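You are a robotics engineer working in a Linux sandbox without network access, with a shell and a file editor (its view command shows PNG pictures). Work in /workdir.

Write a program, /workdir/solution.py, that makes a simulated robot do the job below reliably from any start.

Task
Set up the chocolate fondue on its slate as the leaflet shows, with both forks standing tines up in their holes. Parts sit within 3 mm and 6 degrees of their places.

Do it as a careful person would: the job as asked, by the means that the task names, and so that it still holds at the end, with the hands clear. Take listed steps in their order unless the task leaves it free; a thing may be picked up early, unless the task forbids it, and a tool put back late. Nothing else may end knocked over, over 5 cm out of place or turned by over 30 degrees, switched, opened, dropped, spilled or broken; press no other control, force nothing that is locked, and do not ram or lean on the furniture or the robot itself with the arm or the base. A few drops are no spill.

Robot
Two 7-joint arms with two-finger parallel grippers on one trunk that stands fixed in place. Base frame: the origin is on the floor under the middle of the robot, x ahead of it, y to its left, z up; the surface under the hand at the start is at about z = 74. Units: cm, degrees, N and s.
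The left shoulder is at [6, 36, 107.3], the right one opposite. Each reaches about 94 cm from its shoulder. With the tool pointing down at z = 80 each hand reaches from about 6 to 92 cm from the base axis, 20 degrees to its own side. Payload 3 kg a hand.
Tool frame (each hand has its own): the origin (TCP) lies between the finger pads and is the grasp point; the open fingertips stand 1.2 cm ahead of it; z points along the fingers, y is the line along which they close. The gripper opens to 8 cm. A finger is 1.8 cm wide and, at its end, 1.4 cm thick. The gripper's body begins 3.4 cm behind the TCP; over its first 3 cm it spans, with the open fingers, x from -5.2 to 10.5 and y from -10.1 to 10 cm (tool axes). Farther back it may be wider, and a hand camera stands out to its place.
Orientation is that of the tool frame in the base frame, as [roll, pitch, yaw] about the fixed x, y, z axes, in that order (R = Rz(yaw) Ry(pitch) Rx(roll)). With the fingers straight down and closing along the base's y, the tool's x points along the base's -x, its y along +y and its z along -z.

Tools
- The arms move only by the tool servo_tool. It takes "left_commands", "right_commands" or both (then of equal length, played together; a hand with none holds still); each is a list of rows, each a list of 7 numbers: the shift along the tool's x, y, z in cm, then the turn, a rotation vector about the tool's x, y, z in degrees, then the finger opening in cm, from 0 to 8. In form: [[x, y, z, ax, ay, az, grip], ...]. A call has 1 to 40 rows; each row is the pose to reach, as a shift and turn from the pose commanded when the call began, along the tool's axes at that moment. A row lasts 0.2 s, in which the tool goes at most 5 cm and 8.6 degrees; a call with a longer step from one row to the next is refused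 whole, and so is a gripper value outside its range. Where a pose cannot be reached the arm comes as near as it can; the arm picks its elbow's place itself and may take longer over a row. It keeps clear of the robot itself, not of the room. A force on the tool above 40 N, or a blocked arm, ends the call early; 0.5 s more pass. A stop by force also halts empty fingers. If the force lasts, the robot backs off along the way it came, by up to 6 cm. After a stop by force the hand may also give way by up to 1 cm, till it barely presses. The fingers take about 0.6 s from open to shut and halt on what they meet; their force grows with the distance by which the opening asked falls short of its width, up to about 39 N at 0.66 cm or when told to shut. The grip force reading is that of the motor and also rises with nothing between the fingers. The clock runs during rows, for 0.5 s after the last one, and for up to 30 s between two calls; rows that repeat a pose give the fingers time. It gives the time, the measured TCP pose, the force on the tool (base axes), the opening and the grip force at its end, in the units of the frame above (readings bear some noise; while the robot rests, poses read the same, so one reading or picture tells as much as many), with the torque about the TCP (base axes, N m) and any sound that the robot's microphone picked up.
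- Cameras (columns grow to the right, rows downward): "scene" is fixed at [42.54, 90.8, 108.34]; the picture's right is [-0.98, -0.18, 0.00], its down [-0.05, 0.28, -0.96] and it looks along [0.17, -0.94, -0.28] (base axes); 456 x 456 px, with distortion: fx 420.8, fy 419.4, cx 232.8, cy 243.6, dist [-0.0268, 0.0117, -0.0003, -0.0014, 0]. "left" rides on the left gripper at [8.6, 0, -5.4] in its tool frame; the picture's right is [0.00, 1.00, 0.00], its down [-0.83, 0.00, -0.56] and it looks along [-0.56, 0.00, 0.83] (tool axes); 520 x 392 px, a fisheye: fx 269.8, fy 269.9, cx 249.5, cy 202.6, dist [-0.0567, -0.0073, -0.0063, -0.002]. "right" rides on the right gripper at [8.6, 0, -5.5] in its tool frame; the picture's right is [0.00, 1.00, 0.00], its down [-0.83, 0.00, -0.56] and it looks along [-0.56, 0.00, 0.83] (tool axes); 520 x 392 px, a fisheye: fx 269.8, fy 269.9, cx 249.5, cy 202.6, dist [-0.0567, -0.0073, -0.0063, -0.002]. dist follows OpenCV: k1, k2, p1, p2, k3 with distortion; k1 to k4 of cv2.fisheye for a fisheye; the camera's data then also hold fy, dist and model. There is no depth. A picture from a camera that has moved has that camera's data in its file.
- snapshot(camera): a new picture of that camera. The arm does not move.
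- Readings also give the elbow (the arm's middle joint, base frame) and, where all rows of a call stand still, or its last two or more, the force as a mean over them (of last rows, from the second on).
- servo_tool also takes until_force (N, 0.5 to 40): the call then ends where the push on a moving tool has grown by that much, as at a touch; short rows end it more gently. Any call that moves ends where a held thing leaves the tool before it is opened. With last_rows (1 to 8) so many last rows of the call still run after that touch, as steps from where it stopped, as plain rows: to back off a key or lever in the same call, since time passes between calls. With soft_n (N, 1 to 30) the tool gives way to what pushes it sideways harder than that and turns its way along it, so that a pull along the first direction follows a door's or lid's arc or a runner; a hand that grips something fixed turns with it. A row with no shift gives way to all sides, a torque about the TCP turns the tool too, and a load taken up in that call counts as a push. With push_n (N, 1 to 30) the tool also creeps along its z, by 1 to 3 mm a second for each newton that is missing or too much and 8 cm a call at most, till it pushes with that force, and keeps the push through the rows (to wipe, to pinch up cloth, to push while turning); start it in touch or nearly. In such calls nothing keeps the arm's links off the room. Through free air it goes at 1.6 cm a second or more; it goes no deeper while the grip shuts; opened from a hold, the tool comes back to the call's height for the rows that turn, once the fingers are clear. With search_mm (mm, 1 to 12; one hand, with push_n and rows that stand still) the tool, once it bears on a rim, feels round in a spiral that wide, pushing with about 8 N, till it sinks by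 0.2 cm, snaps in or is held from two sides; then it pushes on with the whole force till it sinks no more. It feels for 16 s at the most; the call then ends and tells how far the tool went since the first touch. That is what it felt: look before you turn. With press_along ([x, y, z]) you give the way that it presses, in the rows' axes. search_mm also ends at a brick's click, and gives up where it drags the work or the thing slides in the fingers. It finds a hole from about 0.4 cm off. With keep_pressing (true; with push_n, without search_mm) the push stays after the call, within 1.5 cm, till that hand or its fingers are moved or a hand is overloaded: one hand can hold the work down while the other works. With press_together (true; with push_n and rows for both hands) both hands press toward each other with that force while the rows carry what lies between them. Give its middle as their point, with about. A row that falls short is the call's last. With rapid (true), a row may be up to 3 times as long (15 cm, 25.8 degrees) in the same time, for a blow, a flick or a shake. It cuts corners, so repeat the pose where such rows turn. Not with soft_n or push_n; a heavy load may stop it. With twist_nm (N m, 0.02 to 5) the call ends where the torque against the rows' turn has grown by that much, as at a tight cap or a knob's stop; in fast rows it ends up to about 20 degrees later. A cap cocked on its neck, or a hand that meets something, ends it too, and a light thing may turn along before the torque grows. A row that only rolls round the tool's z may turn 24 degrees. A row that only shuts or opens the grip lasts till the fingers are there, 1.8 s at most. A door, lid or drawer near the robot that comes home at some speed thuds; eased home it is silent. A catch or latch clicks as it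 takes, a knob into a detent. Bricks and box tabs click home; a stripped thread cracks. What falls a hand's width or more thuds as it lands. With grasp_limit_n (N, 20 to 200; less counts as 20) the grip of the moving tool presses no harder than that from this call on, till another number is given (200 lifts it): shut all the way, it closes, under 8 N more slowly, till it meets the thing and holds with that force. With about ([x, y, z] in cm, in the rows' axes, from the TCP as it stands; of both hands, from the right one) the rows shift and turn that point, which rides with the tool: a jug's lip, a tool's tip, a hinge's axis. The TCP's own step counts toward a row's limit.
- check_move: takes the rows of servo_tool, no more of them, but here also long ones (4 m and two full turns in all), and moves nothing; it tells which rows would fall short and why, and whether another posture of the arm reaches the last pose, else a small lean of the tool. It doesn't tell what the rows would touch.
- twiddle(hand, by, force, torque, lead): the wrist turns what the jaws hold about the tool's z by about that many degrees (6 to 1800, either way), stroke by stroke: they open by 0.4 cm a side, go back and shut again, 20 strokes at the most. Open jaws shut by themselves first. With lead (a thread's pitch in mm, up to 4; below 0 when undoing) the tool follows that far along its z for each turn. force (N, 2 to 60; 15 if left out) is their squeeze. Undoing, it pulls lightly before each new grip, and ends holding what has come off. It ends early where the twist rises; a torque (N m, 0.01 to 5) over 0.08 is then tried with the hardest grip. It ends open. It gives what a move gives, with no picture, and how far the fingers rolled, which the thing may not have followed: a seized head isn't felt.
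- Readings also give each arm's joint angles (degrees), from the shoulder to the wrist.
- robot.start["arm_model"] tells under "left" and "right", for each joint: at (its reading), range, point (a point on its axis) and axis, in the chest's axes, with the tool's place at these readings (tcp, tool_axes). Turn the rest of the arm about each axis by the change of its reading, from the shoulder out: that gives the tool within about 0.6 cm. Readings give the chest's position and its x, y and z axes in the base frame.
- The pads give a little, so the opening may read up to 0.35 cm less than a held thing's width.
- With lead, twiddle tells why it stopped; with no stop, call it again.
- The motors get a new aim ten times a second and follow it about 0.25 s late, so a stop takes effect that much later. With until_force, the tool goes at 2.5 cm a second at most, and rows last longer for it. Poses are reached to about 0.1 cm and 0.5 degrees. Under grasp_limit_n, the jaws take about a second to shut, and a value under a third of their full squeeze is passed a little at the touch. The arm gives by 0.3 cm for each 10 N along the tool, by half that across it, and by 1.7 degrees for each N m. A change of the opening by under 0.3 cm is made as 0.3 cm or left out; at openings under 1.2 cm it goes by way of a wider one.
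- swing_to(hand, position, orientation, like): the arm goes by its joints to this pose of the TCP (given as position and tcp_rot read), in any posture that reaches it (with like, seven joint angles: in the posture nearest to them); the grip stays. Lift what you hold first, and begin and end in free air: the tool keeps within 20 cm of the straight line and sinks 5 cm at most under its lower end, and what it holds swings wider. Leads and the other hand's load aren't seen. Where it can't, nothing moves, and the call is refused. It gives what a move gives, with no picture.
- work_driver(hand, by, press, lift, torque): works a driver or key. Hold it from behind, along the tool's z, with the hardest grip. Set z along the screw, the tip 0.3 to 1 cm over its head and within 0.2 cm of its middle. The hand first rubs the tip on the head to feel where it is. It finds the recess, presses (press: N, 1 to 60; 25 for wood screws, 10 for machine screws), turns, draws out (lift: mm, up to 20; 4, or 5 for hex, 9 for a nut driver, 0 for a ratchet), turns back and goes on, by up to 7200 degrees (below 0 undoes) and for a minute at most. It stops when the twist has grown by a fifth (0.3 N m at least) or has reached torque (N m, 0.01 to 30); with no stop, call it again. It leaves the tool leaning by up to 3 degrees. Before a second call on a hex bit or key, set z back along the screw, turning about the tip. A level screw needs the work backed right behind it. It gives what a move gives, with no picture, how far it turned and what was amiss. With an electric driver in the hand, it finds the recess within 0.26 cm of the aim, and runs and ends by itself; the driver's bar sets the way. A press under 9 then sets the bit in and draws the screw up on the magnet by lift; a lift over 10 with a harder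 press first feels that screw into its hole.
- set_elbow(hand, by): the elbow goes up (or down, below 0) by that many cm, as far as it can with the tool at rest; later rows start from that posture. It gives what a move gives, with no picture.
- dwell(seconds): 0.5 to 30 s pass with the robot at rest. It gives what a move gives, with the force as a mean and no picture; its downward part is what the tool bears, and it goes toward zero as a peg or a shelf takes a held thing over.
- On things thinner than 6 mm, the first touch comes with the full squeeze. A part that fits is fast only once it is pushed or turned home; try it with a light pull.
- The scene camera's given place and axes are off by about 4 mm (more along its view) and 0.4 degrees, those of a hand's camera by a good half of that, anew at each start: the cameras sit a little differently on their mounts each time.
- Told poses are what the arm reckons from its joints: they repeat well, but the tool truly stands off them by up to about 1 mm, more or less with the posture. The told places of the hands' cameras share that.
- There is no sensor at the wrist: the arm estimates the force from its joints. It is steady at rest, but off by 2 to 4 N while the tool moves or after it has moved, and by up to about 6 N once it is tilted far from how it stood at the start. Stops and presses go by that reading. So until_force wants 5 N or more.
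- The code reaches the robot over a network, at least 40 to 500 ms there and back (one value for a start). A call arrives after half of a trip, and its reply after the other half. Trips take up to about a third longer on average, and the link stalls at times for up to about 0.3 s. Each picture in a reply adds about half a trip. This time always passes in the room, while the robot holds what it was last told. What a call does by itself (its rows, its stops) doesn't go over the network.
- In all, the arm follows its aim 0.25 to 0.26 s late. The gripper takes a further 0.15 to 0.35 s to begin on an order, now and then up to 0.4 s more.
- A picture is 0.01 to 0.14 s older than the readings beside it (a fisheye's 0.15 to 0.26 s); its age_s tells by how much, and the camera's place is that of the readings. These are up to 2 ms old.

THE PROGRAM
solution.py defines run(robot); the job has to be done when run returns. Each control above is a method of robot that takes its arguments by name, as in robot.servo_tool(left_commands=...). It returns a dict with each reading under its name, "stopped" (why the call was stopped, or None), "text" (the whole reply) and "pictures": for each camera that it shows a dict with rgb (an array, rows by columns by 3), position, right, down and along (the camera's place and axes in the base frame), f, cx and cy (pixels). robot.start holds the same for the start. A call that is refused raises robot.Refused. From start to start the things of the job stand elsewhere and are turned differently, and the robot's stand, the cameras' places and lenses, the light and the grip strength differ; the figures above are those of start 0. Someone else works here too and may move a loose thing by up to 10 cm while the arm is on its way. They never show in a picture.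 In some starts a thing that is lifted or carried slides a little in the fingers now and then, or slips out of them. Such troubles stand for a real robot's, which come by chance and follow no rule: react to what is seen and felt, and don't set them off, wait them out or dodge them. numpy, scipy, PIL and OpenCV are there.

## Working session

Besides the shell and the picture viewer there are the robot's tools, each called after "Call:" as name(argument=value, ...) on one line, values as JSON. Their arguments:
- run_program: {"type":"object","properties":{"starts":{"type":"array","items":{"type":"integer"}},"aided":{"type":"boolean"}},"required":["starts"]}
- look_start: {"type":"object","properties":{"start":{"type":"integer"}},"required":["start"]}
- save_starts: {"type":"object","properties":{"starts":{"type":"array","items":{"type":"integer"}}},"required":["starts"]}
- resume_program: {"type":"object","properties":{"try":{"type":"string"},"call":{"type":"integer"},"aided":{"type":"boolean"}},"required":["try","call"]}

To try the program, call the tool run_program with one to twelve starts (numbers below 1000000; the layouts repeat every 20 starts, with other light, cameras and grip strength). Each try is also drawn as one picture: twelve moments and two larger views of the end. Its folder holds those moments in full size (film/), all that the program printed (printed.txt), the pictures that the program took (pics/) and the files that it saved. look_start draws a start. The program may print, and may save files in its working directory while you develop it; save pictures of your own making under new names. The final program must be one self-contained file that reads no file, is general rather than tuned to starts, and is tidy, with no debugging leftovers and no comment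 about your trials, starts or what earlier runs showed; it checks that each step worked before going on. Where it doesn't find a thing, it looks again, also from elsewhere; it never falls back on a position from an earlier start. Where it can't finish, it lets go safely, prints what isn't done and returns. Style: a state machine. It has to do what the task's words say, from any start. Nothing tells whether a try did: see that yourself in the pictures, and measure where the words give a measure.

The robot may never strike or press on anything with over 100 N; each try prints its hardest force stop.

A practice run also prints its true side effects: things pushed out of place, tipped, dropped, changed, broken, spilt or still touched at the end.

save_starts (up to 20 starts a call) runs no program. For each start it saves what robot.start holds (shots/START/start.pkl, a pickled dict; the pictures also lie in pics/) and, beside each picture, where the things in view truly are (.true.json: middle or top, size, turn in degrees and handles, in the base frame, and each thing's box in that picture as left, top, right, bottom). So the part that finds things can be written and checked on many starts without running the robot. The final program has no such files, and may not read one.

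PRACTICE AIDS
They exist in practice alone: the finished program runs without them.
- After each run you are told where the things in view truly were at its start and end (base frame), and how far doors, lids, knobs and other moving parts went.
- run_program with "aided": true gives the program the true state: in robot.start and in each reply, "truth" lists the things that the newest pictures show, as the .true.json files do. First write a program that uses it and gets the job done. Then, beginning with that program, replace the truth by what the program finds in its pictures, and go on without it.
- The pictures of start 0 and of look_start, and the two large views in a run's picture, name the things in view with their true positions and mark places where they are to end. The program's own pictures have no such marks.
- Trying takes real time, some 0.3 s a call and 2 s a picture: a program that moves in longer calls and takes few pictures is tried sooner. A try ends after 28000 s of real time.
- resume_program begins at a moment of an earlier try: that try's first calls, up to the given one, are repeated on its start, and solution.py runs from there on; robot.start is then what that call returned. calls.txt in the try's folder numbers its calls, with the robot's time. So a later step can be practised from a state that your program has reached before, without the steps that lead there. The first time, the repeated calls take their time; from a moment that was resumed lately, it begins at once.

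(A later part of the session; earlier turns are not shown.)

```bash
cd /workdir && cat src/c_plan.py src/e_find.py
```

```text
# ---------------------------------------------------------------------------------------------- clearance

CRUISE = TABLE + 22


def rod(start, end, radius):
    """A rod as a row of balls (x, y, z, radius), the end balls within its length."""
    start, end = np.array(start, float), np.array(end, float)
    inset = radius * unit(end - start)
    points = np.linspace(start + inset, end - inset, int(np.linalg.norm(end - start) / 0.7) + 2)
    return np.c_[points, np.full(len(points), radius)]


def balls(*point_sets):
    points = np.vstack(point_sets)
    return np.c_[points, np.zeros(len(points))]


def board(half, z):
    x, y = np.meshgrid(*[np.linspace(-h, h, int(h * 1.5) + 1) for h in half])
    return balls(np.c_[x.ravel(), y.ravel(), np.full(x.size, z)])


BODIES = {
    "slate": board(SLATE_HALF, SLATE_HEIGHT),
    "holder": board(HOLDER_HALF, HOLDER_HEIGHT),
    "candle": balls(*[circle(r, z, 10) for r, z in ((CANDLE_RADIUS, 0), (CANDLE_RADIUS, CANDLE_HEIGHT), (0.3, 1.8))]),
    "leg": rod((0, 0, 0), (0, 0, LEG_LENGTH), LEG_RADIUS),
    "ring": balls(*[circle(r, z, 30) for r in (RING_INNER, RING_OUTER) for z in (0, RING_HEIGHT)]),
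    "pot": np.vstack([balls(circle(3.5, 0, 16), circle(POT_RADIUS, 2.5, 30), circle(POT_RADIUS, POT_HEIGHT, 30),
                            circle(2.5, POT_HEIGHT, 10)),
                      rod((0, -POT_RADIUS, POT_HANDLE_HEIGHT), (0, -POT_HANDLE_END, POT_HANDLE_HEIGHT), 1.0)]),
    "fork": np.vstack([rod((0, 0, 0), (0, 0, FORK_HANDLE), FORK_RADIUS),
                       rod((0, 0, FORK_HANDLE), (0, 0, FORK_LENGTH), 0.35)]),
}


def body(kind, pose):
    return np.c_[carry(pose, BODIES[kind][:, :3]), BODIES[kind][:, 3]]


def gripper_boxes(opening):
    """The gripper as boxes in the tool frame: (low corner, high corner) each."""
    gap = opening / 2
    boxes = [((-2.8, -10.4, -11.0), (2.8, 10.4, -3.4)),
             ((-5.2, -1.7, -8.0), (-2.8, 1.7, -4.3)),
             ((7.5, -1.5, -8.3), (11.0, 1.5, -4.6)),
             ((2.8, -0.5, -9.7), (8.0, 0.5, -6.8)),
             ((-4.5, -4.5, -26.0), (4.5, 9.2, -11.0))]
    for low, high in (((-0.9, gap, -0.8), (0.9, gap + 1.4, 1.2)), ((-1.1, gap, -3.4), (1.1, gap + 2.7, -0.8))):
        boxes += [(low, high), ((low[0], -high[1], low[2]), (high[0], -low[1], high[2]))]
    return np.array(boxes)


def box_corners(boxes):
    pick = np.array([[(i >> k) & 1 for k in range(3)] for i in range(8)], bool)
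    return np.where(pick, boxes[:, 1:2], boxes[:, 0:1])


def clearance(hand, pose, opening, obstacles, load=None):
    """Least gap between the table or the obstacles and the gripper, the forearm or the load (balls in the tool frame)."""
    boxes, posture = gripper_boxes(opening), Posture.of(hand, pose)
    lows = carry(pose, box_corners(boxes))[..., 2].min(axis=1)
    fingertips = lows[5:].min()
    gap = min(lows[:5].min(), posture.wrist[2] - 7.5) - TABLE
    if fingertips < TABLE - 0.02:
        return fingertips - TABLE
    if load is not None:
        gap = min(gap, (carry(pose, load[:, :3])[:, 2] - load[:, 3]).min() - TABLE + 0.5)
    near = obstacles[np.linalg.norm(obstacles[:, :3] - pose[:3, 3], axis=1) < 38]
    if not len(near):
        return gap
    local = carry(inverse(pose), near[:, :3])
    beyond = np.maximum(boxes[:, 0] - local[:, None], local[:, None] - boxes[:, 1])
    signed = np.linalg.norm(np.maximum(beyond, 0), axis=2) + np.minimum(beyond.max(axis=2), 0)
    signed[near[:, 2] + near[:, 3] < fingertips - 0.05, 5:] = np.inf
    gap = min(gap, (signed.min(axis=1) - near[:, 3]).min())
    line = posture.elbow - posture.wrist
    offset = near[:, :3] - posture.wrist
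    along = np.clip(offset @ line / (line @ line), 0, 1)
    gap = min(gap, (np.linalg.norm(offset - along[:, None] * line, axis=1) - near[:, 3]).min() - 7.5)
    if load is not None:
        close = np.all((local > load[:, :3].min(axis=0) - 4) & (local < load[:, :3].max(axis=0) + 4), axis=1)
        if close.any():
            spans = np.linalg.norm(local[close, None] - load[:, :3], axis=2)
            gap = min(gap, (spans - near[close, 3:] - load[:, 3]).min())
    return gap


def burden(hand, pose, opening, obstacles, load=None, least=0.25, ample=2.0):
    """Cost of a tool pose: it grows with strain and with nearness to things, and is infinite beyond the limits."""
    strain = Posture.of(hand, pose).strain()
    if strain > 1:
        return np.inf
    gap = clearance(hand, pose, opening, obstacles, load)
    if gap < least:
        return np.inf
    return 4 * strain ** 2 + 6 * max(0.0, (ample - gap) / (ample - least)) ** 2


def route(hand, start, end, opening, obstacles, load=None):
    """Waypoints from start to end: up, across and down. An empty hand passes high above things, a load stays low."""
    low = min(start[2, 3], end[2, 3])
    liked = max(low, CRUISE) if load is None else low
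    side = np.cross(UP, unit((end[:3, 3] - start[:3, 3]) * (1, 1, 0)))
    lane = sorted((start[1, 3], end[1, 3]))
    options = sorted((abs(height - liked) + 0.4 * abs(bow), height, bow)
                     for height in liked + np.arange(-20, 30, 1.5) if height >= low - 1 for bow in (0, 7, -7, 14, -14))
    for margin in (2.0, 1.0, 0.4):
        for _, height, bow in options:
            across = [at_height(pose, max(height, pose[2, 3])) for pose in (start, end)]
            if bow:
                middle = shifted(between(hand, *across, lambda *_: [0.5])[0], bow * side)
                if not lane[0] - 4 < middle[1, 3] < lane[1] + 4:
                    continue
                across.insert(1, middle)
            poses = across + [pose for a, b in zip(across, across[1:]) for pose in between(hand, a, b, eased(1.5, 8))]
            if (all(Posture.of(hand, pose).strain() < 1.2 for pose in poses)
                    and all(clearance(hand, pose, opening, obstacles, load) > margin for pose in poses)):
                way = [start, *across, end]
                return [b for a, b in zip(way, way[1:]) if not np.allclose(a, b)]
    return None


# ---------------------------------------------------------------------------------------------- grasps

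LEANS = (0, -8, 8, -15, 15, -22, 22, 30)
ANY_SPIN = range(0, 360, 15)
SPINS = {"candle": ANY_SPIN, "leg": ANY_SPIN, "ring": (0, 120, 240), "pot": (0,), "fork": (0, 180)}


@dataclass
class Grasp:
    """A tool pose in a part's frame, the opening before it, the part's width there and a cost for how little it is liked."""
    pose: np.ndarray
    jaws: float
    width: float
    cost: float
    sideways: bool = False


def fingertip_depth(lean):
    return 1.2 * np.cos(np.radians(lean)) + 0.9 * abs(np.sin(np.radians(lean)))


def upright_grasps(kind):
    for lean in LEANS:
        tip, cost = fingertip_depth(lean), (lean / 14) ** 2
        if kind == "candle":
            yield from (Grasp(tool_pose((0, 0, RECESS_DEPTH + 0.25 + tip), yaw, lean), 6.4, 3.7, cost) for yaw in ANY_SPIN)
        elif kind == "leg":
            yield from (Grasp(tool_pose((0, 0, LEG_LENGTH - 1.9), yaw, lean), 3.6, 1.35, cost) for yaw in ANY_SPIN)
        elif kind == "fork":
            yield from (Grasp(tool_pose((0, 0, FORK_LENGTH - 2.2), yaw, lean), 2.4, 0.2, cost) for yaw in (0, 180))
        else:
            if kind == "ring":
                radius, z, bearings, jaws, width = (RING_INNER + RING_OUTER) / 2, 0.15 + tip, range(0, 360, 20), 5.0, 2.77
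            else:
                radius, z, bearings, jaws, width = POT_RADIUS - 0.34, POT_HEIGHT - 2.0 + tip, range(-45, 226, 15), 3.0, 0.55
            for bearing in bearings:
                position = turn((0, 0, bearing)) @ (radius, 0, z)
                yield from (Grasp(tool_pose(position, bearing + side, lean), jaws, width, 2 * cost) for side in (90, -90))


def lying_grasps(kind):
    """Grasps from above on a rod that lies with its x axis up; the hand then lies nearly level when the rod stands."""
    radius, width, places = (0.62, 1.35, (6.0, 5.2)) if kind == "leg" else (FORK_RADIUS, 1.0, (5.6,))
    for lean, cost in ((-75, 0), (-82, 1), (-68, 1), (65, 3), (75, 3)):
        rise = fingertip_depth(90 - abs(lean)) - radius + 0.08
        for z in places:
            for jaws in (3.2, 2.3):
                yield Grasp(tool_pose((rise, 0, z), 0 if lean < 0 else 180, lean), jaws, width, cost + 3.2 - jaws, True)


def lies(pose):
    return tilt_of(pose) > 45


@dataclass
class Plan:
    """A hand, its grasp, the seat that the part is to go to, and the part's turn about the upright there."""
    hand: str
    grasp: Grasp
    seat: object
    spin: float
    cost: float


def effort(hand, pose, kind, opening, obstacles, **gaps):
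    """Cost of working at a tool pose and of rising from it to the height that the part is carried at."""
    risen = Posture.of(hand, shifted(pose, UP * (9 if kind in ("leg", "fork") else 5))).strain()
    if risen > 1:
        return np.inf
    twist = (Posture.of(hand, pose).roll + 20) / 150
    return burden(hand, pose, opening, obstacles, **gaps) + 2 * risen ** 2 + twist ** 2


def best_plan(kind, source, seat, obstacles, hand_costs, shunned):
    """The easiest way to take a part from its pose to the seat, or None. Shunned grasps and their like cost more."""
    best, place_costs = Plan("", None, seat, 0, np.inf), {}
    for hand, hand_cost in hand_costs.items():
        for grasp in lying_grasps(kind) if lies(source) else upright_grasps(kind):
            cost = hand_cost + grasp.cost
            cost += sum(2.5 for plan in shunned if plan.hand == hand and gap_between(plan.grasp.pose, grasp.pose)[1] < 25)
            if cost < best.cost:
                cost += effort(hand, source @ grasp.pose, kind, grasp.jaws, obstacles)
            for spin in ANY_SPIN if grasp.sideways else SPINS[kind]:
                if cost >= best.cost:
                    break
                place = seat.pose @ upright((0, 0), 0, spin) @ grasp.pose
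                key = (hand, *np.round(place[:3].ravel() * 100).astype(int))
                if key not in place_costs:
                    place_costs[key] = effort(hand, place, kind, grasp.jaws - 0.8, obstacles, least=0.1, ample=1.0)
                if cost + place_costs[key] < best.cost:
                    best = Plan(hand, grasp, seat, spin, cost + place_costs[key])
    return best if best.hand else None
# ---------------------------------------------------------------------------------------------- finding

CELL = 0.25
MAP_X, MAP_Y = np.meshgrid(np.arange(30, 104, CELL), np.arange(-62, 54, CELL), indexing="ij")


def ramp(values, low, high):
    return np.clip((values - low) / (high - low), 0, 1)


class TableMap:
    """A picture laid out on the table as seen from above, its colours taken relative to the table's."""

    def __init__(self, view):
        self.view = view
        self.layers = {}
        self.table = np.zeros(3)
        *colours, shown = self.layer(0.0)
        work_area = shown & (np.abs(MAP_X - 63) < 17) & (np.abs(MAP_Y) < 28)
        self.table = np.array([np.median(c[work_area]) for c in colours])
        self.layers = {}

    def layer(self, height):
        """Warmth (red against blue), redness (red against green), light, and which cells the picture shows."""
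        if height not in self.layers:
            points = np.dstack([MAP_X, MAP_Y, np.full(MAP_X.shape, TABLE + height)])
            red, green, blue = np.moveaxis(np.log(self.view.sample(self.view.project(points)) + 4), 2, 0)
            colours = np.array([red - blue, red - green, (red + green + blue) / 3]) - self.table[:, None, None]
            self.layers[height] = (*colours, self.view.shows(points.reshape(-1, 3)).reshape(MAP_X.shape))
        return self.layers[height]

    def evidence(self, kind, height):
        """How much each cell's colour is that of the kind of thing, from 0 to 1."""
        warmth, redness, light, shown = self.layer(height)
        grey = ramp(-warmth, 0.12, 0.28)
        if kind == "slate":
            value = grey * ramp(-light, -0.7, -0.5)
        elif kind == "holder":
            value = ramp(warmth, 0.12, 0.27) * ramp(-redness, -0.5, -0.35)
        elif kind == "ring":
            value = np.maximum(grey * ramp(-light, -0.6, -0.3), ramp(-light, 0.7, 1.1) * ramp(-warmth, -0.1, 0.05))
        elif kind == "pot":
            value = ramp(redness, 0.25, 0.5)
        elif kind == "candle":
            value = ramp(-warmth, 0.02, 0.18) * ramp(light - cv2.blur(light, (33, 33)), 0.15, 0.5)
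        elif kind == "leg":
            value = ramp(cv2.blur(light, (21, 21)) - light, 0.15, 0.6)
        else:
            value = ramp(warmth - cv2.blur(warmth, (15, 15)), 0.08, 0.3)
        return np.ma.masked_array(value, ~shown)


def seeds(maps, kind, heights, shape, yaws, count):
    """Likely places and turns of a thing that covers the shape (a function of x and y) at the heights in all maps."""
    layers = np.ma.stack([table_map.evidence(kind, height) for table_map in maps for height in heights])
    evidence = layers.mean(axis=0).filled(0).astype(np.float32)
    x, y = np.meshgrid(*[np.arange(-14.5, 14.6, CELL)] * 2, indexing="ij")
    scores = []
    for yaw in yaws:
        c, s = np.cos(np.radians(yaw)), np.sin(np.radians(yaw))
        inside = shape(c * x + s * y, c * y - s * x).astype(np.uint8)
        border = cv2.dilate(inside, cv2.getStructuringElement(cv2.MORPH_ELLIPSE, (11, 11))) - inside
        kernel = (inside / inside.sum() - 0.7 * border / border.sum()).astype(np.float32)
        scores.append(cv2.filter2D(evidence, -1, kernel, borderType=cv2.BORDER_CONSTANT))
    best, best_yaw = np.max(scores, axis=0), np.argmax(scores, axis=0)
    for _ in range(count):
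        cell = np.unravel_index(best.argmax(), best.shape)
        if best[cell] < 0.2:
            return
        yield upright((MAP_X[cell], MAP_Y[cell]), TABLE, yaws[best_yaw[cell]]), best[cell]
        best[np.hypot(MAP_X - MAP_X[cell], MAP_Y - MAP_Y[cell]) < 4] = 0


def block(half):
    return lambda x, y: (np.abs(x) < half[0]) & (np.abs(y) < half[1])


def band(inner, outer):
    return lambda x, y: (np.hypot(x, y) >= inner) & (np.hypot(x, y) < outer)


def pot_shape(x, y):
    return band(POT_RADIUS - 0.5, POT_RADIUS + 0.1)(x, y) | block((0.9, 2.5))(x, y + 7.6)


# For each kind: height and shape of its top, the turns to match its colours at, further turns to fit its outline at.
PATTERNS = {
    "slate": (SLATE_HEIGHT, block(SLATE_HALF), range(0, 180, 6), (0, 180)),
    "holder": (HOLDER_HEIGHT, block(HOLDER_HALF), range(0, 180, 6), (0, 180)),
    "ring": (RING_HEIGHT, band(RING_INNER, RING_OUTER), (0,), (0,)),
    "pot": (POT_HEIGHT - 0.4, pot_shape, range(0, 360, 8), (0,)),
    "candle": (CANDLE_HEIGHT, band(0, CANDLE_RADIUS), (0,), (0,)),
}
MARKS = {"ring": ("holes", 120), "pot": ("handle", 360)}


def find(table_map, pieces, others):
    """The best fit, and its merit, of a thing (the first of the pieces) that stands on the table."""
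    kind = pieces[0][0]
    height, shape, yaws, turns = PATTERNS[kind]
    offsets = level_offsets(0.6, 0.3, 0) if kind in ("ring", "candle") else level_offsets(1.2, 0.3, 6)
    best, best_merit = None, 0.0
    for seed, colour in seeds([table_map], kind, [height], shape, yaws, 3):
        if colour + 1 < best_merit:
            break
        for angle in turns:
            found = fit([table_map.view], pieces, seed @ upright((0, 0), 0, angle), ON_TABLE, others, offsets)
            if found.holds(0.4, 25) and colour + found.support > best_merit:
                best, best_merit = found, colour + found.support
    if best:
        best.pose = best_turn([table_map.view], kind, best.pose, others)
    return best, best_merit


def best_turn(views, kind, pose, others):
    """The pose of the ring or the pot under the turn at which its holes or its handle match best, if they are seen."""
    if kind not in MARKS:
        return pose
    mark, period = MARKS[kind]
    fits = {angle: fit(views, [(mark, np.eye(4))], pose @ upright((0, 0), 0, angle), (0.04, 0.04, 0, 0, 0, 2), others)
            for angle in range(-period // 2, period // 2, 3)}
    turned = fits[max(fits, key=lambda angle: fits[angle].support * min(fits[angle].seen / 20, 1) + 0.15 * (angle == 0))]
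    return fit(views, [(kind, np.eye(4))], turned.pose, ON_TABLE, others).pose if turned.holds(0.4) else pose


def clutter(table_map, things):
    """Obstacles for whatever else stands behind and to the right of the kit, as balls.

    Wooden things are taken as tall. Pale ones, such as the leaflets, are taken to lean back from their foot.
    """
    warmth, _, light, shown = table_map.layer(0.0)
    warmth = cv2.blur(warmth, (3, 3))
    points = np.c_[MAP_X.ravel(), MAP_Y.ravel(), np.full(MAP_X.size, TABLE)]
    known = hidden(points, table_map.view.eye, things, 1.0).reshape(MAP_X.shape)
    slate = next(pose for kind, pose in things if kind == "slate")
    free = shown & ~known & (MAP_X > 55)

    def patches(mask):
        mask = cv2.morphologyEx((mask & free).astype(np.uint8), cv2.MORPH_OPEN, np.ones((5, 5), np.uint8))
        filled = np.zeros_like(mask)
        for contour in cv2.findContours(mask, cv2.RETR_EXTERNAL, cv2.CHAIN_APPROX_SIMPLE)[0]:
            if cv2.contourArea(contour) * CELL ** 2 > 25:
                cv2.drawContours(filled, [contour], -1, 1, -1)
        return filled

    pale = patches((warmth < -0.12) & (light > -0.5) & (MAP_X > slate[0, 3]))
    behind = np.maximum.accumulate(pale, axis=0)
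    heights = np.minimum(2.05 * CELL * np.cumsum(behind, axis=0) + 0.5 * behind, 27)
    heights = np.maximum(heights, 15.5 * patches((warmth > 0.2) & (MAP_Y < slate[1, 3] - 15)))
    x, y, heights = (a[::6, ::6].ravel() for a in (MAP_X, MAP_Y, heights))
    return np.c_[x, y, TABLE + heights - 0.5, np.full(len(x), 0.5)][heights > 0]
```

```bash
cd /workdir && cat src/d_view.py
```

```text
# ---------------------------------------------------------------------------------------------- outlines
# An outline is an array with a row per edge point: place (3), tangent (3, the thing's inside on its left),
# the change of colour expected from inside to outside (3, zeros for any change) and a weight.

ANY = (0.0, 0.0, 0.0)
BRIGHTER, DARKER = (0.58, 0.58, 0.58), (-0.58, -0.58, -0.58)
LESS_RED, LESS_BROWN = (-0.8, 0.4, 0.4), (-1.0, 0.0, 1.0)
SLACK = {"pot": 0.05, "handle": 0.05, "fork": 0.04, "candle": 0.025}


def edge_rows(points, tangents, change, weight):
    return np.c_[points, np.broadcast_to(tangents, points.shape), np.tile((*change, weight), (len(points), 1))]


def rim(radius, z, count, change=ANY, weight=1.0, centre=(0, 0)):
    points = circle(radius, z, count, centre)
    return edge_rows(points, np.cross(UP, unit(points - (*centre, z))), change, weight)


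def segment(start, end, count, change=ANY, weight=1.0):
    return edge_rows(np.linspace(start, end, count), unit(np.subtract(end, start, dtype=float)), change, weight)


def flanks(start, end, radii, eye, count, change=ANY, weight=1.0):
    """The two sides of a round rod as they are seen from the eye."""
    start, end = np.array(start, float), np.array(end, float)
    axis = unit(end - start)
    toward = eye - start - ((eye - start) @ axis) * axis
    sine = min(np.mean(radii) / np.linalg.norm(toward), 0.9)
    sides = [sine * unit(toward) + sign * np.sqrt(1 - sine ** 2) * np.cross(axis, unit(toward)) for sign in (1, -1)]
    return np.vstack([segment(start + radii[0] * sides[0], end + radii[1] * sides[0], count, change, weight),
                      segment(end + radii[1] * sides[1], start + radii[0] * sides[1], count, change, weight)])


def rectangle(half, z, weight=1.0):
    corners = np.array([(1, -1, 0), (1, 1, 0), (-1, 1, 0), (-1, -1, 0)]) * (*half, 0) + UP * z
    return np.vstack([segment(a + unit(b - a), b - unit(b - a), int(np.linalg.norm(b - a) * 1.2), ANY, weight)
                      for a, b in zip(corners, np.roll(corners, -1, axis=0))])


def far_side(rows, eye, sign=1):
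    return rows[sign * np.einsum("ij,ij->i", rows[:, :2], eye[:2] - rows[:, :2]) < 0]


def near_side(rows, eye):
    return far_side(rows, eye, -1)


def pot_belly(eye):
    """The contour of the pot's rounded wall."""
    t = np.linspace(0, 1, 40)[:, None]
    profile = (1 - t) ** 2 * (4.9, 5.0) + 2 * t * (1 - t) * (5.0, 1.0) + t ** 2 * (3.65, POT_FOOT)
    rows = rim(1.0, 0.0, 48, LESS_RED, 0.3)
    grazed = np.argmax((profile[:, 0] - rows[:, :2] @ eye[:2, None]) / (eye[2] - profile[:, 1]), axis=1)
    rows[:, :3] = np.c_[rows[:, :2] * profile[grazed, :1], profile[grazed, 1]]
    return rows[grazed > 0]


def outline(kind, eye):
    """The edges of a thing in its own frame, for an eye at the given place in that frame."""
    if kind == "slate":
        rows = [rectangle(SLATE_HALF, SLATE_HEIGHT, 0.5)]
        for holes, (inner, outer) in ((LEG_HOLES, LEG_BUSH), (FORK_HOLES, FORK_BUSH)):
            for hole in holes:
                rows += [rim(inner, SLATE_HEIGHT, 14, BRIGHTER, 1.0, hole), rim(outer, SLATE_HEIGHT, 14, DARKER, 0.8, hole)]
    elif kind == "holder":
        rows = [rectangle(HOLDER_HALF, HOLDER_HEIGHT)]
        for slots, bush in ((LEG_SLOTS, LEG_BUSH), (FORK_SLOTS, FORK_BUSH)):
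            rows += [rim(bush[0], HOLDER_HEIGHT, 10, BRIGHTER, 1.0, slot) for slot in slots]
    elif kind == "candle":
        rows = [near_side(rim(CANDLE_RADIUS, CANDLE_HEIGHT, 40, DARKER), eye),
                far_side(rim(CANDLE_RADIUS, CANDLE_HEIGHT, 40), eye), rim(CANDLE_RADIUS, 0.1, 24, ANY, 0.3)]
    elif kind == "ring":
        rows = [rim(RING_OUTER, RING_HEIGHT, 60), rim(RING_INNER, RING_HEIGHT, 36),
                rim(RING_OUTER, 0, 48, BRIGHTER, 0.6), rim(RING_INNER, 0, 24, DARKER, 0.6), outline("holes", eye)]
    elif kind == "holes":
        rows = [rim(RING_HOLE, RING_HEIGHT, 14, ANY, 1.0, hole) for hole in PEG_CIRCLE]
    elif kind == "pot":
        rows = [far_side(rim(POT_RADIUS - 0.04, POT_HEIGHT + 0.07, 60, LESS_RED), eye), pot_belly(eye),
                rim(POT_RADIUS - POT_WALL - 0.01, POT_HEIGHT, 60, np.negative(LESS_RED)), outline("handle", eye)]
    elif kind == "handle":
        rows = [flanks((0, -6.0, POT_HANDLE_HEIGHT - 0.05), (0, -9.7, POT_HANDLE_HEIGHT + 0.05), (0.84, 1.02), eye, 12,
                       LESS_RED)]
    elif kind == "leg":
        low, high, hexagon = PEG_LENGTH, LEG_LENGTH - PEG_LENGTH, 0.97 * LEG_RADIUS
        rows = [flanks((0, 0, low + 0.2), (0, 0, high - 0.2), (hexagon, hexagon), eye, 12, BRIGHTER, 0.6),
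                flanks((0, 0, high + 0.3), (0, 0, LEG_LENGTH - 0.15), (PEG_RADIUS, PEG_RADIUS), eye, 3, ANY, 0.6),
                flanks((0, 0, 0.15), (0, 0, low - 0.3), (PEG_RADIUS, PEG_RADIUS), eye, 3, ANY, 0.4),
                rim(hexagon, low, 20, BRIGHTER), rim(PEG_RADIUS, high, 16, DARKER),
                rim(PEG_RADIUS - 0.1, LEG_LENGTH, 12, ANY, 0.5), rim(PEG_RADIUS - 0.07, 0.03, 12, ANY, 0.5)]
    elif kind == "stem":
        rows = [flanks((0, 0, FORK_HANDLE + 1.3), (0, 0, FORK_LENGTH - 3), (0.16, 0.16), eye, 8, ANY, 0.3)]
    else:
        rows = [flanks((0, 0, 0.5), (0, 0, FORK_HANDLE - 0.4), (FORK_RADIUS, FORK_RADIUS), eye, 12, LESS_BROWN),
                rim(FORK_RADIUS - 0.04, 0.12, 24, LESS_BROWN, 1.5),
                far_side(rim(FORK_RADIUS - 0.07, FORK_HANDLE + 0.05, 20, LESS_BROWN, 1.5), eye), outline("stem", eye)]
    return np.vstack(rows)


TUBES = {
    "candle": [(0, CANDLE_RADIUS, 0, CANDLE_HEIGHT)],
    "leg": [(0, 0.95 * LEG_RADIUS, PEG_LENGTH, LEG_LENGTH - PEG_LENGTH), (0, PEG_RADIUS, 0, LEG_LENGTH)],
    "ring": [(RING_INNER, RING_OUTER, 0, RING_HEIGHT)],
    "pot": [(POT_RADIUS - POT_WALL, POT_RADIUS - 0.2, 3.0, POT_HEIGHT - 0.05), (0, 3.9, 1.0, 3.1)],
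    "fork": [(0, FORK_RADIUS, 0, FORK_HANDLE), (0, 0.13, FORK_HANDLE, FORK_LENGTH)],
}
TUBES["handle"] = TUBES["pot"]
BOXES = {
    "slate": [((-SLATE_HALF[0], -SLATE_HALF[1], 0), (*SLATE_HALF, SLATE_HEIGHT))],
    "holder": [((-HOLDER_HALF[0], -HOLDER_HALF[1], 0), (*HOLDER_HALF, HOLDER_HEIGHT))],
    "pot": [((-0.65, -POT_HANDLE_END, POT_HANDLE_HEIGHT - 0.55), (0.65, -POT_RADIUS, POT_HANDLE_HEIGHT + 0.55))],
}


def blocked(points, eye, boxes=(), tubes=(), grow=0.0):
    """Which lines of sight from the points to the eye pass through the boxes or upright tubes."""
    way = eye - points
    way[np.abs(way) < 1e-6] = 1e-6
    first = 0.12 / np.linalg.norm(way, axis=1)
    hit = np.zeros(len(points), bool)
    for low, high in boxes:
        a, b = (np.subtract(low, grow) - points) / way, (np.add(high, grow) - points) / way
        hit |= np.maximum(np.minimum(a, b).max(axis=1), first) < np.minimum(np.maximum(a, b).min(axis=1), 1)
    for inner, outer, low, high in tubes:
        a, b = (low - grow - points[:, 2]) / way[:, 2], (high + grow - points[:, 2]) / way[:, 2]
        square = (way[:, :2] ** 2).sum(axis=1)
        nearest = -(points[:, :2] * way[:, :2]).sum(axis=1) / square
        miss = ((points[:, :2] + nearest[:, None] * way[:, :2]) ** 2).sum(axis=1)
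        half = np.sqrt(np.maximum((outer + grow) ** 2 - miss, 0) / square)
        enter = np.maximum(np.maximum(np.minimum(a, b), nearest - half), first)
        leave = np.minimum(np.minimum(np.maximum(a, b), nearest + half), 1)
        widest = miss + square * np.maximum((enter - nearest) ** 2, (leave - nearest) ** 2)
        hit |= (enter < leave) & (widest > max(inner - grow, 0) ** 2)
    return hit


def hidden(points, eye, things, grow):
    hit = np.zeros(len(points), bool)
    for kind, pose in things:
        back = inverse(pose)
        hit |= blocked(carry(back, points), carry(back, eye), BOXES.get(kind, ()), TUBES.get(kind, ()), grow)
    return hit


# ---------------------------------------------------------------------------------------------- pictures


class View:
    """A picture of a hand's fisheye camera, with the camera's pose corrected by the calibrated mount."""

    def __init__(self, picture, tool, opening, mount):
        self.told = frame(picture["position"], np.c_[picture["right"], picture["down"], picture["along"]])
        self.pose = self.told @ mount
        self.tool, self.opening = tool, opening
        self.focal = np.array([picture["f"], picture["fy"]])
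        self.centre = np.array([picture["cx"], picture["cy"]])
        self.distortion = np.r_[np.asarray(picture["dist"])[3::-1], 1.0]
        self.rgb = cv2.GaussianBlur(np.asarray(picture["rgb"], np.float32), (0, 0), 0.6)
        self.grain = np.median(np.abs(self.rgb - cv2.GaussianBlur(self.rgb, (0, 0), 1.0))[40:-40, 60:-60])

    @property
    def eye(self):
        return self.pose[:3, 3]

    def project(self, points):
        local = (points - self.eye) @ self.pose[:3, :3]
        radius = np.hypot(local[..., 0], local[..., 1]) + 1e-9
        angle = np.arctan2(radius, local[..., 2])
        bent = angle * np.polyval(self.distortion, np.minimum(angle, 1.3) ** 2)
        return local[..., :2] * (bent / radius)[..., None] * self.focal + self.centre

    def sample(self, pixels, image=None):
        image = self.rgb if image is None else image
        flat = pixels.reshape(len(pixels), -1, 2).astype(np.float32)
        values = cv2.remap(image, flat[..., 0], flat[..., 1], cv2.INTER_LINEAR, borderMode=cv2.BORDER_REPLICATE)
        return values.reshape(*pixels.shape[:-1], -1)

    def shows(self, points):
        """Which points lie in the picture and aren't behind the gripper."""
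        pixels = self.project(points)
        size = np.array(self.rgb.shape[1::-1])
        inside = np.all((pixels > 3) & (pixels < size - 4), axis=1)
        inside &= np.linalg.norm((pixels - self.centre) / self.focal, axis=1) < 0.95
        boxes, back = gripper_boxes(self.opening), inverse(self.tool)
        return inside & ~blocked(carry(back, points), carry(back, self.eye), [boxes[0], *boxes[5:]], grow=0.06)

    def visible_edges(self, pieces, pose, others):
        """Edge rows, in the frame of pose, of the pieces (kind, pose in that frame) that nothing hides.

        A further column tells how loosely each is to be taken, as the outline's own errors grow with nearness.
        """
        rows = []
        for kind, offset in pieces:
            edges = outline(kind, carry(inverse(pose @ offset), self.eye))
            distance = np.linalg.norm(carry(pose @ offset, edges[:, :3]) - self.eye, axis=1)
            loose = np.hypot(1, 2 * SLACK.get(kind, 0.012) * self.focal[0] / distance)
            rows.append(np.c_[carry(offset, edges[:, :3]), edges[:, 3:6] @ offset[:3, :3].T, edges[:, 6:], loose])
        rows = np.vstack(rows)
        points = carry(pose, rows[:, :3])
        own = [(kind, pose @ offset) for kind, offset in pieces]
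        keep = self.shows(points) & (points[:, 2] > TABLE - 0.3)
        return rows[keep & ~hidden(points, self.eye, own, -0.035) & ~hidden(points, self.eye, others, 0.08)]

    def normals(self, rows, pose):
        pixels = self.project(carry(pose, rows[:, :3]))
        along = unit(self.project(carry(pose, rows[:, :3] + 0.02 * rows[:, 3:6])) - pixels)
        return pixels, np.c_[-along[:, 1], along[:, 0]]

    def match(self, rows, pose, reach):
        """For each edge row: the picture's nearest fitting edge, its normal and how distinct it is (0 to 1)."""
        pixels, normals = self.normals(rows, pose)
        normals *= rows[:, 10:]
        steps = np.arange(-reach - 1, reach + 1.01, 0.5)
        line = pixels[:, None] + steps[:, None] * normals[:, None]
        along = 0.8 * normals[:, None, ::-1] * (1, -1)
        colours = sum(self.sample(line + k * along) for k in (-1, 0, 1)) / 3
        level = colours.mean(axis=1) + 20
        slope = (colours[:, 2:] - colours[:, :-2]) / level[:, None]
        strength = contrast(slope, rows[:, None, 6:9])
        offsets = steps[1:-1]
        peaks = (strength[:, 1:-1] >= strength[:, :-2]) & (strength[:, 1:-1] > strength[:, 2:])
        rank = np.sqrt(strength[:, 1:-1]) * peaks * np.exp(-0.5 * (offsets[1:-1] / reach) ** 2)
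        index, best = np.arange(len(rows)), rank.argmax(axis=1) + 1
        before, peak, after = (strength[index, best + k] for k in (-1, 0, 1))
        found = offsets[best] + 0.25 * np.clip((before - after) / (before - 2 * peak + after - 1e-9), -1, 1)
        floor = np.maximum(self.grain * np.where(rows[:, 6:9].any(axis=1), 2.5, 3.5) / level.mean(axis=1), 0.025)
        distinct = np.clip((peak - floor) / 0.05, 0, 1) * (rank.max(axis=1) > 0)
        return pixels + found[:, None] * normals, normals / rows[:, 10:] ** 2, distinct

    @cached_property
    def slopes(self):
        smooth = np.log(cv2.GaussianBlur(self.rgb, (0, 0), 1.0) + 20)
        return [cv2.Sobel(smooth, cv2.CV_32F, *order, scale=1 / 8) for order in ((1, 0), (0, 1))]

    def comb(self, rows, pose, offsets):
        """For each of the given small offsets of the pose, how well it lays the rows on the picture's edges."""
        _, normals = self.normals(rows, pose)
        poses = pose @ offsets
        pixels = self.project(rows[:, :3] @ poses[:, :3, :3].transpose(0, 2, 1) + poses[:, None, :3, 3])
        x, y = (self.sample(pixels, slope) for slope in self.slopes)
        across = contrast(x * normals[:, :1] + y * normals[:, 1:], rows[:, 6:9])
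        lengthwise = contrast(x * normals[:, 1:] - y * normals[:, :1], np.zeros(3))
        edge = np.maximum(across - lengthwise, 0)
        return edge / (edge + 0.06) @ rows[:, 9]


def contrast(slope, change):
    expected = np.maximum((slope * change).sum(axis=-1), 0)
    return np.where(np.any(change, axis=-1), expected, np.linalg.norm(slope, axis=-1))


# ---------------------------------------------------------------------------------------------- fitting

ON_TABLE = (1.0, 1.0, 0.0, 0.0, 0.0, 10.0)


def offset_pose(values):
    return frame(values[:3], turn(values[3:]))


@dataclass
class Fit:
    pose: np.ndarray
    support: float = 0.0
    seen: int = 0

    def holds(self, support, seen=12):
        return self.support >= support and self.seen >= seen


def offset_grid(*spans):
    """All offsets on a grid; a span is (reach, step) for each of x, y, z and the turns about them, or None."""
    axes = [np.arange(-round(span[0] / span[1]), round(span[0] / span[1]) + 1) * span[1] if span else [0] for span in spans]
    return np.array([offset_pose(values) for values in product(*axes)])


def level_offsets(shift, step, angle):
    return offset_grid((shift, step), (shift, step), None, None, None, (angle, 10 * step))


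def fit(views, pieces, guess, freedom=ON_TABLE, others=(), offsets=None):
    """Fits the outline of rigidly joined pieces to the pictures.

    freedom is the spread expected in x, y, z and in the turns about them, in the frame of the guess; 0 fixes one.
    offsets are changes of the guess that are combed first. The result tells what share of the outline was found.
    """
    start = guess
    if offsets is not None:
        scores = [view.comb(rows, guess, offsets) for view in views
                  for rows in [view.visible_edges(pieces, guess, others)] if len(rows) >= 8]
        if not scores:
            return Fit(guess)
        start = guess @ offsets[np.argmax(np.sum(scores, axis=0))]
    freedom = np.array(freedom, float)
    basis = np.diag(freedom)[freedom > 0]
    state = np.zeros(len(basis))
    for reach in (4.0, 3.0, 2.0, 1.5):
        pose = start @ offset_pose(state @ basis)
        sights = [(view, rows, *view.match(rows, pose, reach)) for view in views
                  for rows in [view.visible_edges(pieces, pose, others)] if len(rows)]
        if sum(len(sight[1]) for sight in sights) < 8:
            return Fit(guess)
        weights = np.concatenate([rows[:, 9] for _, rows, *_ in sights])
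        distinct = np.concatenate([sight[4] for sight in sights])

        def misses(values):
            trial = start @ offset_pose(values @ basis)
            return np.concatenate([((view.project(carry(trial, rows[:, :3])) - found) * normals).sum(axis=1)
                                   for view, rows, found, normals, _ in sights])

        miss = misses(state)
        slopes = np.array([misses(state + 0.01 * e) - miss for e in np.eye(len(basis))]).T / 0.01
        change = np.zeros(len(basis))
        for _ in range(6):
            trust = weights * distinct / (1 + ((miss + slopes @ change) / (0.4 * reach)) ** 2) ** 2
            change = -np.linalg.solve(slopes.T * trust @ slopes + np.eye(len(basis)), slopes.T * trust @ miss + state)
        state = state + change
    support = weights @ (distinct * (np.abs(misses(state)) < 0.9)) / weights.sum()
    return Fit(start @ offset_pose(state @ basis), support, len(weights))


def calibrate(views, slate, others):
    """The camera mount's error and the slate's pose, from pictures of the slate under different wrist turns."""
    pieces = [("slate", np.eye(4))]
    sights = []
    for view in views:
        own = fit([view], pieces, slate, (0.5, 0.5, 0.3, 0.5, 0.5, 2.0), others, level_offsets(0.9, 0.15, 3))
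        if own.holds(0.5, 60):
            rows = view.visible_edges(pieces, own.pose, others)
            sights.append((view, rows, *view.match(rows, own.pose, 1.5)))
    if len(sights) < 3:
        return None

    def misses(values):
        pose = slate @ upright(values[6:8], 0, values[8])
        result = [values[:6] / (0.25, 0.25, 0.25, 0.3, 0.3, 0.3) * 0.5]
        for view, rows, found, normals, distinct in sights:
            view.pose = view.told @ offset_pose(values[:6])
            miss = ((view.project(carry(pose, rows[:, :3])) - found) * normals).sum(axis=1)
            result.append(miss * np.sqrt(distinct * rows[:, 9]))
        return np.concatenate(result)

    values = least_squares(misses, np.zeros(9), loss="soft_l1", f_scale=0.4).x
    return offset_pose(values[:6]), slate @ upright(values[6:8], 0, values[8])
```

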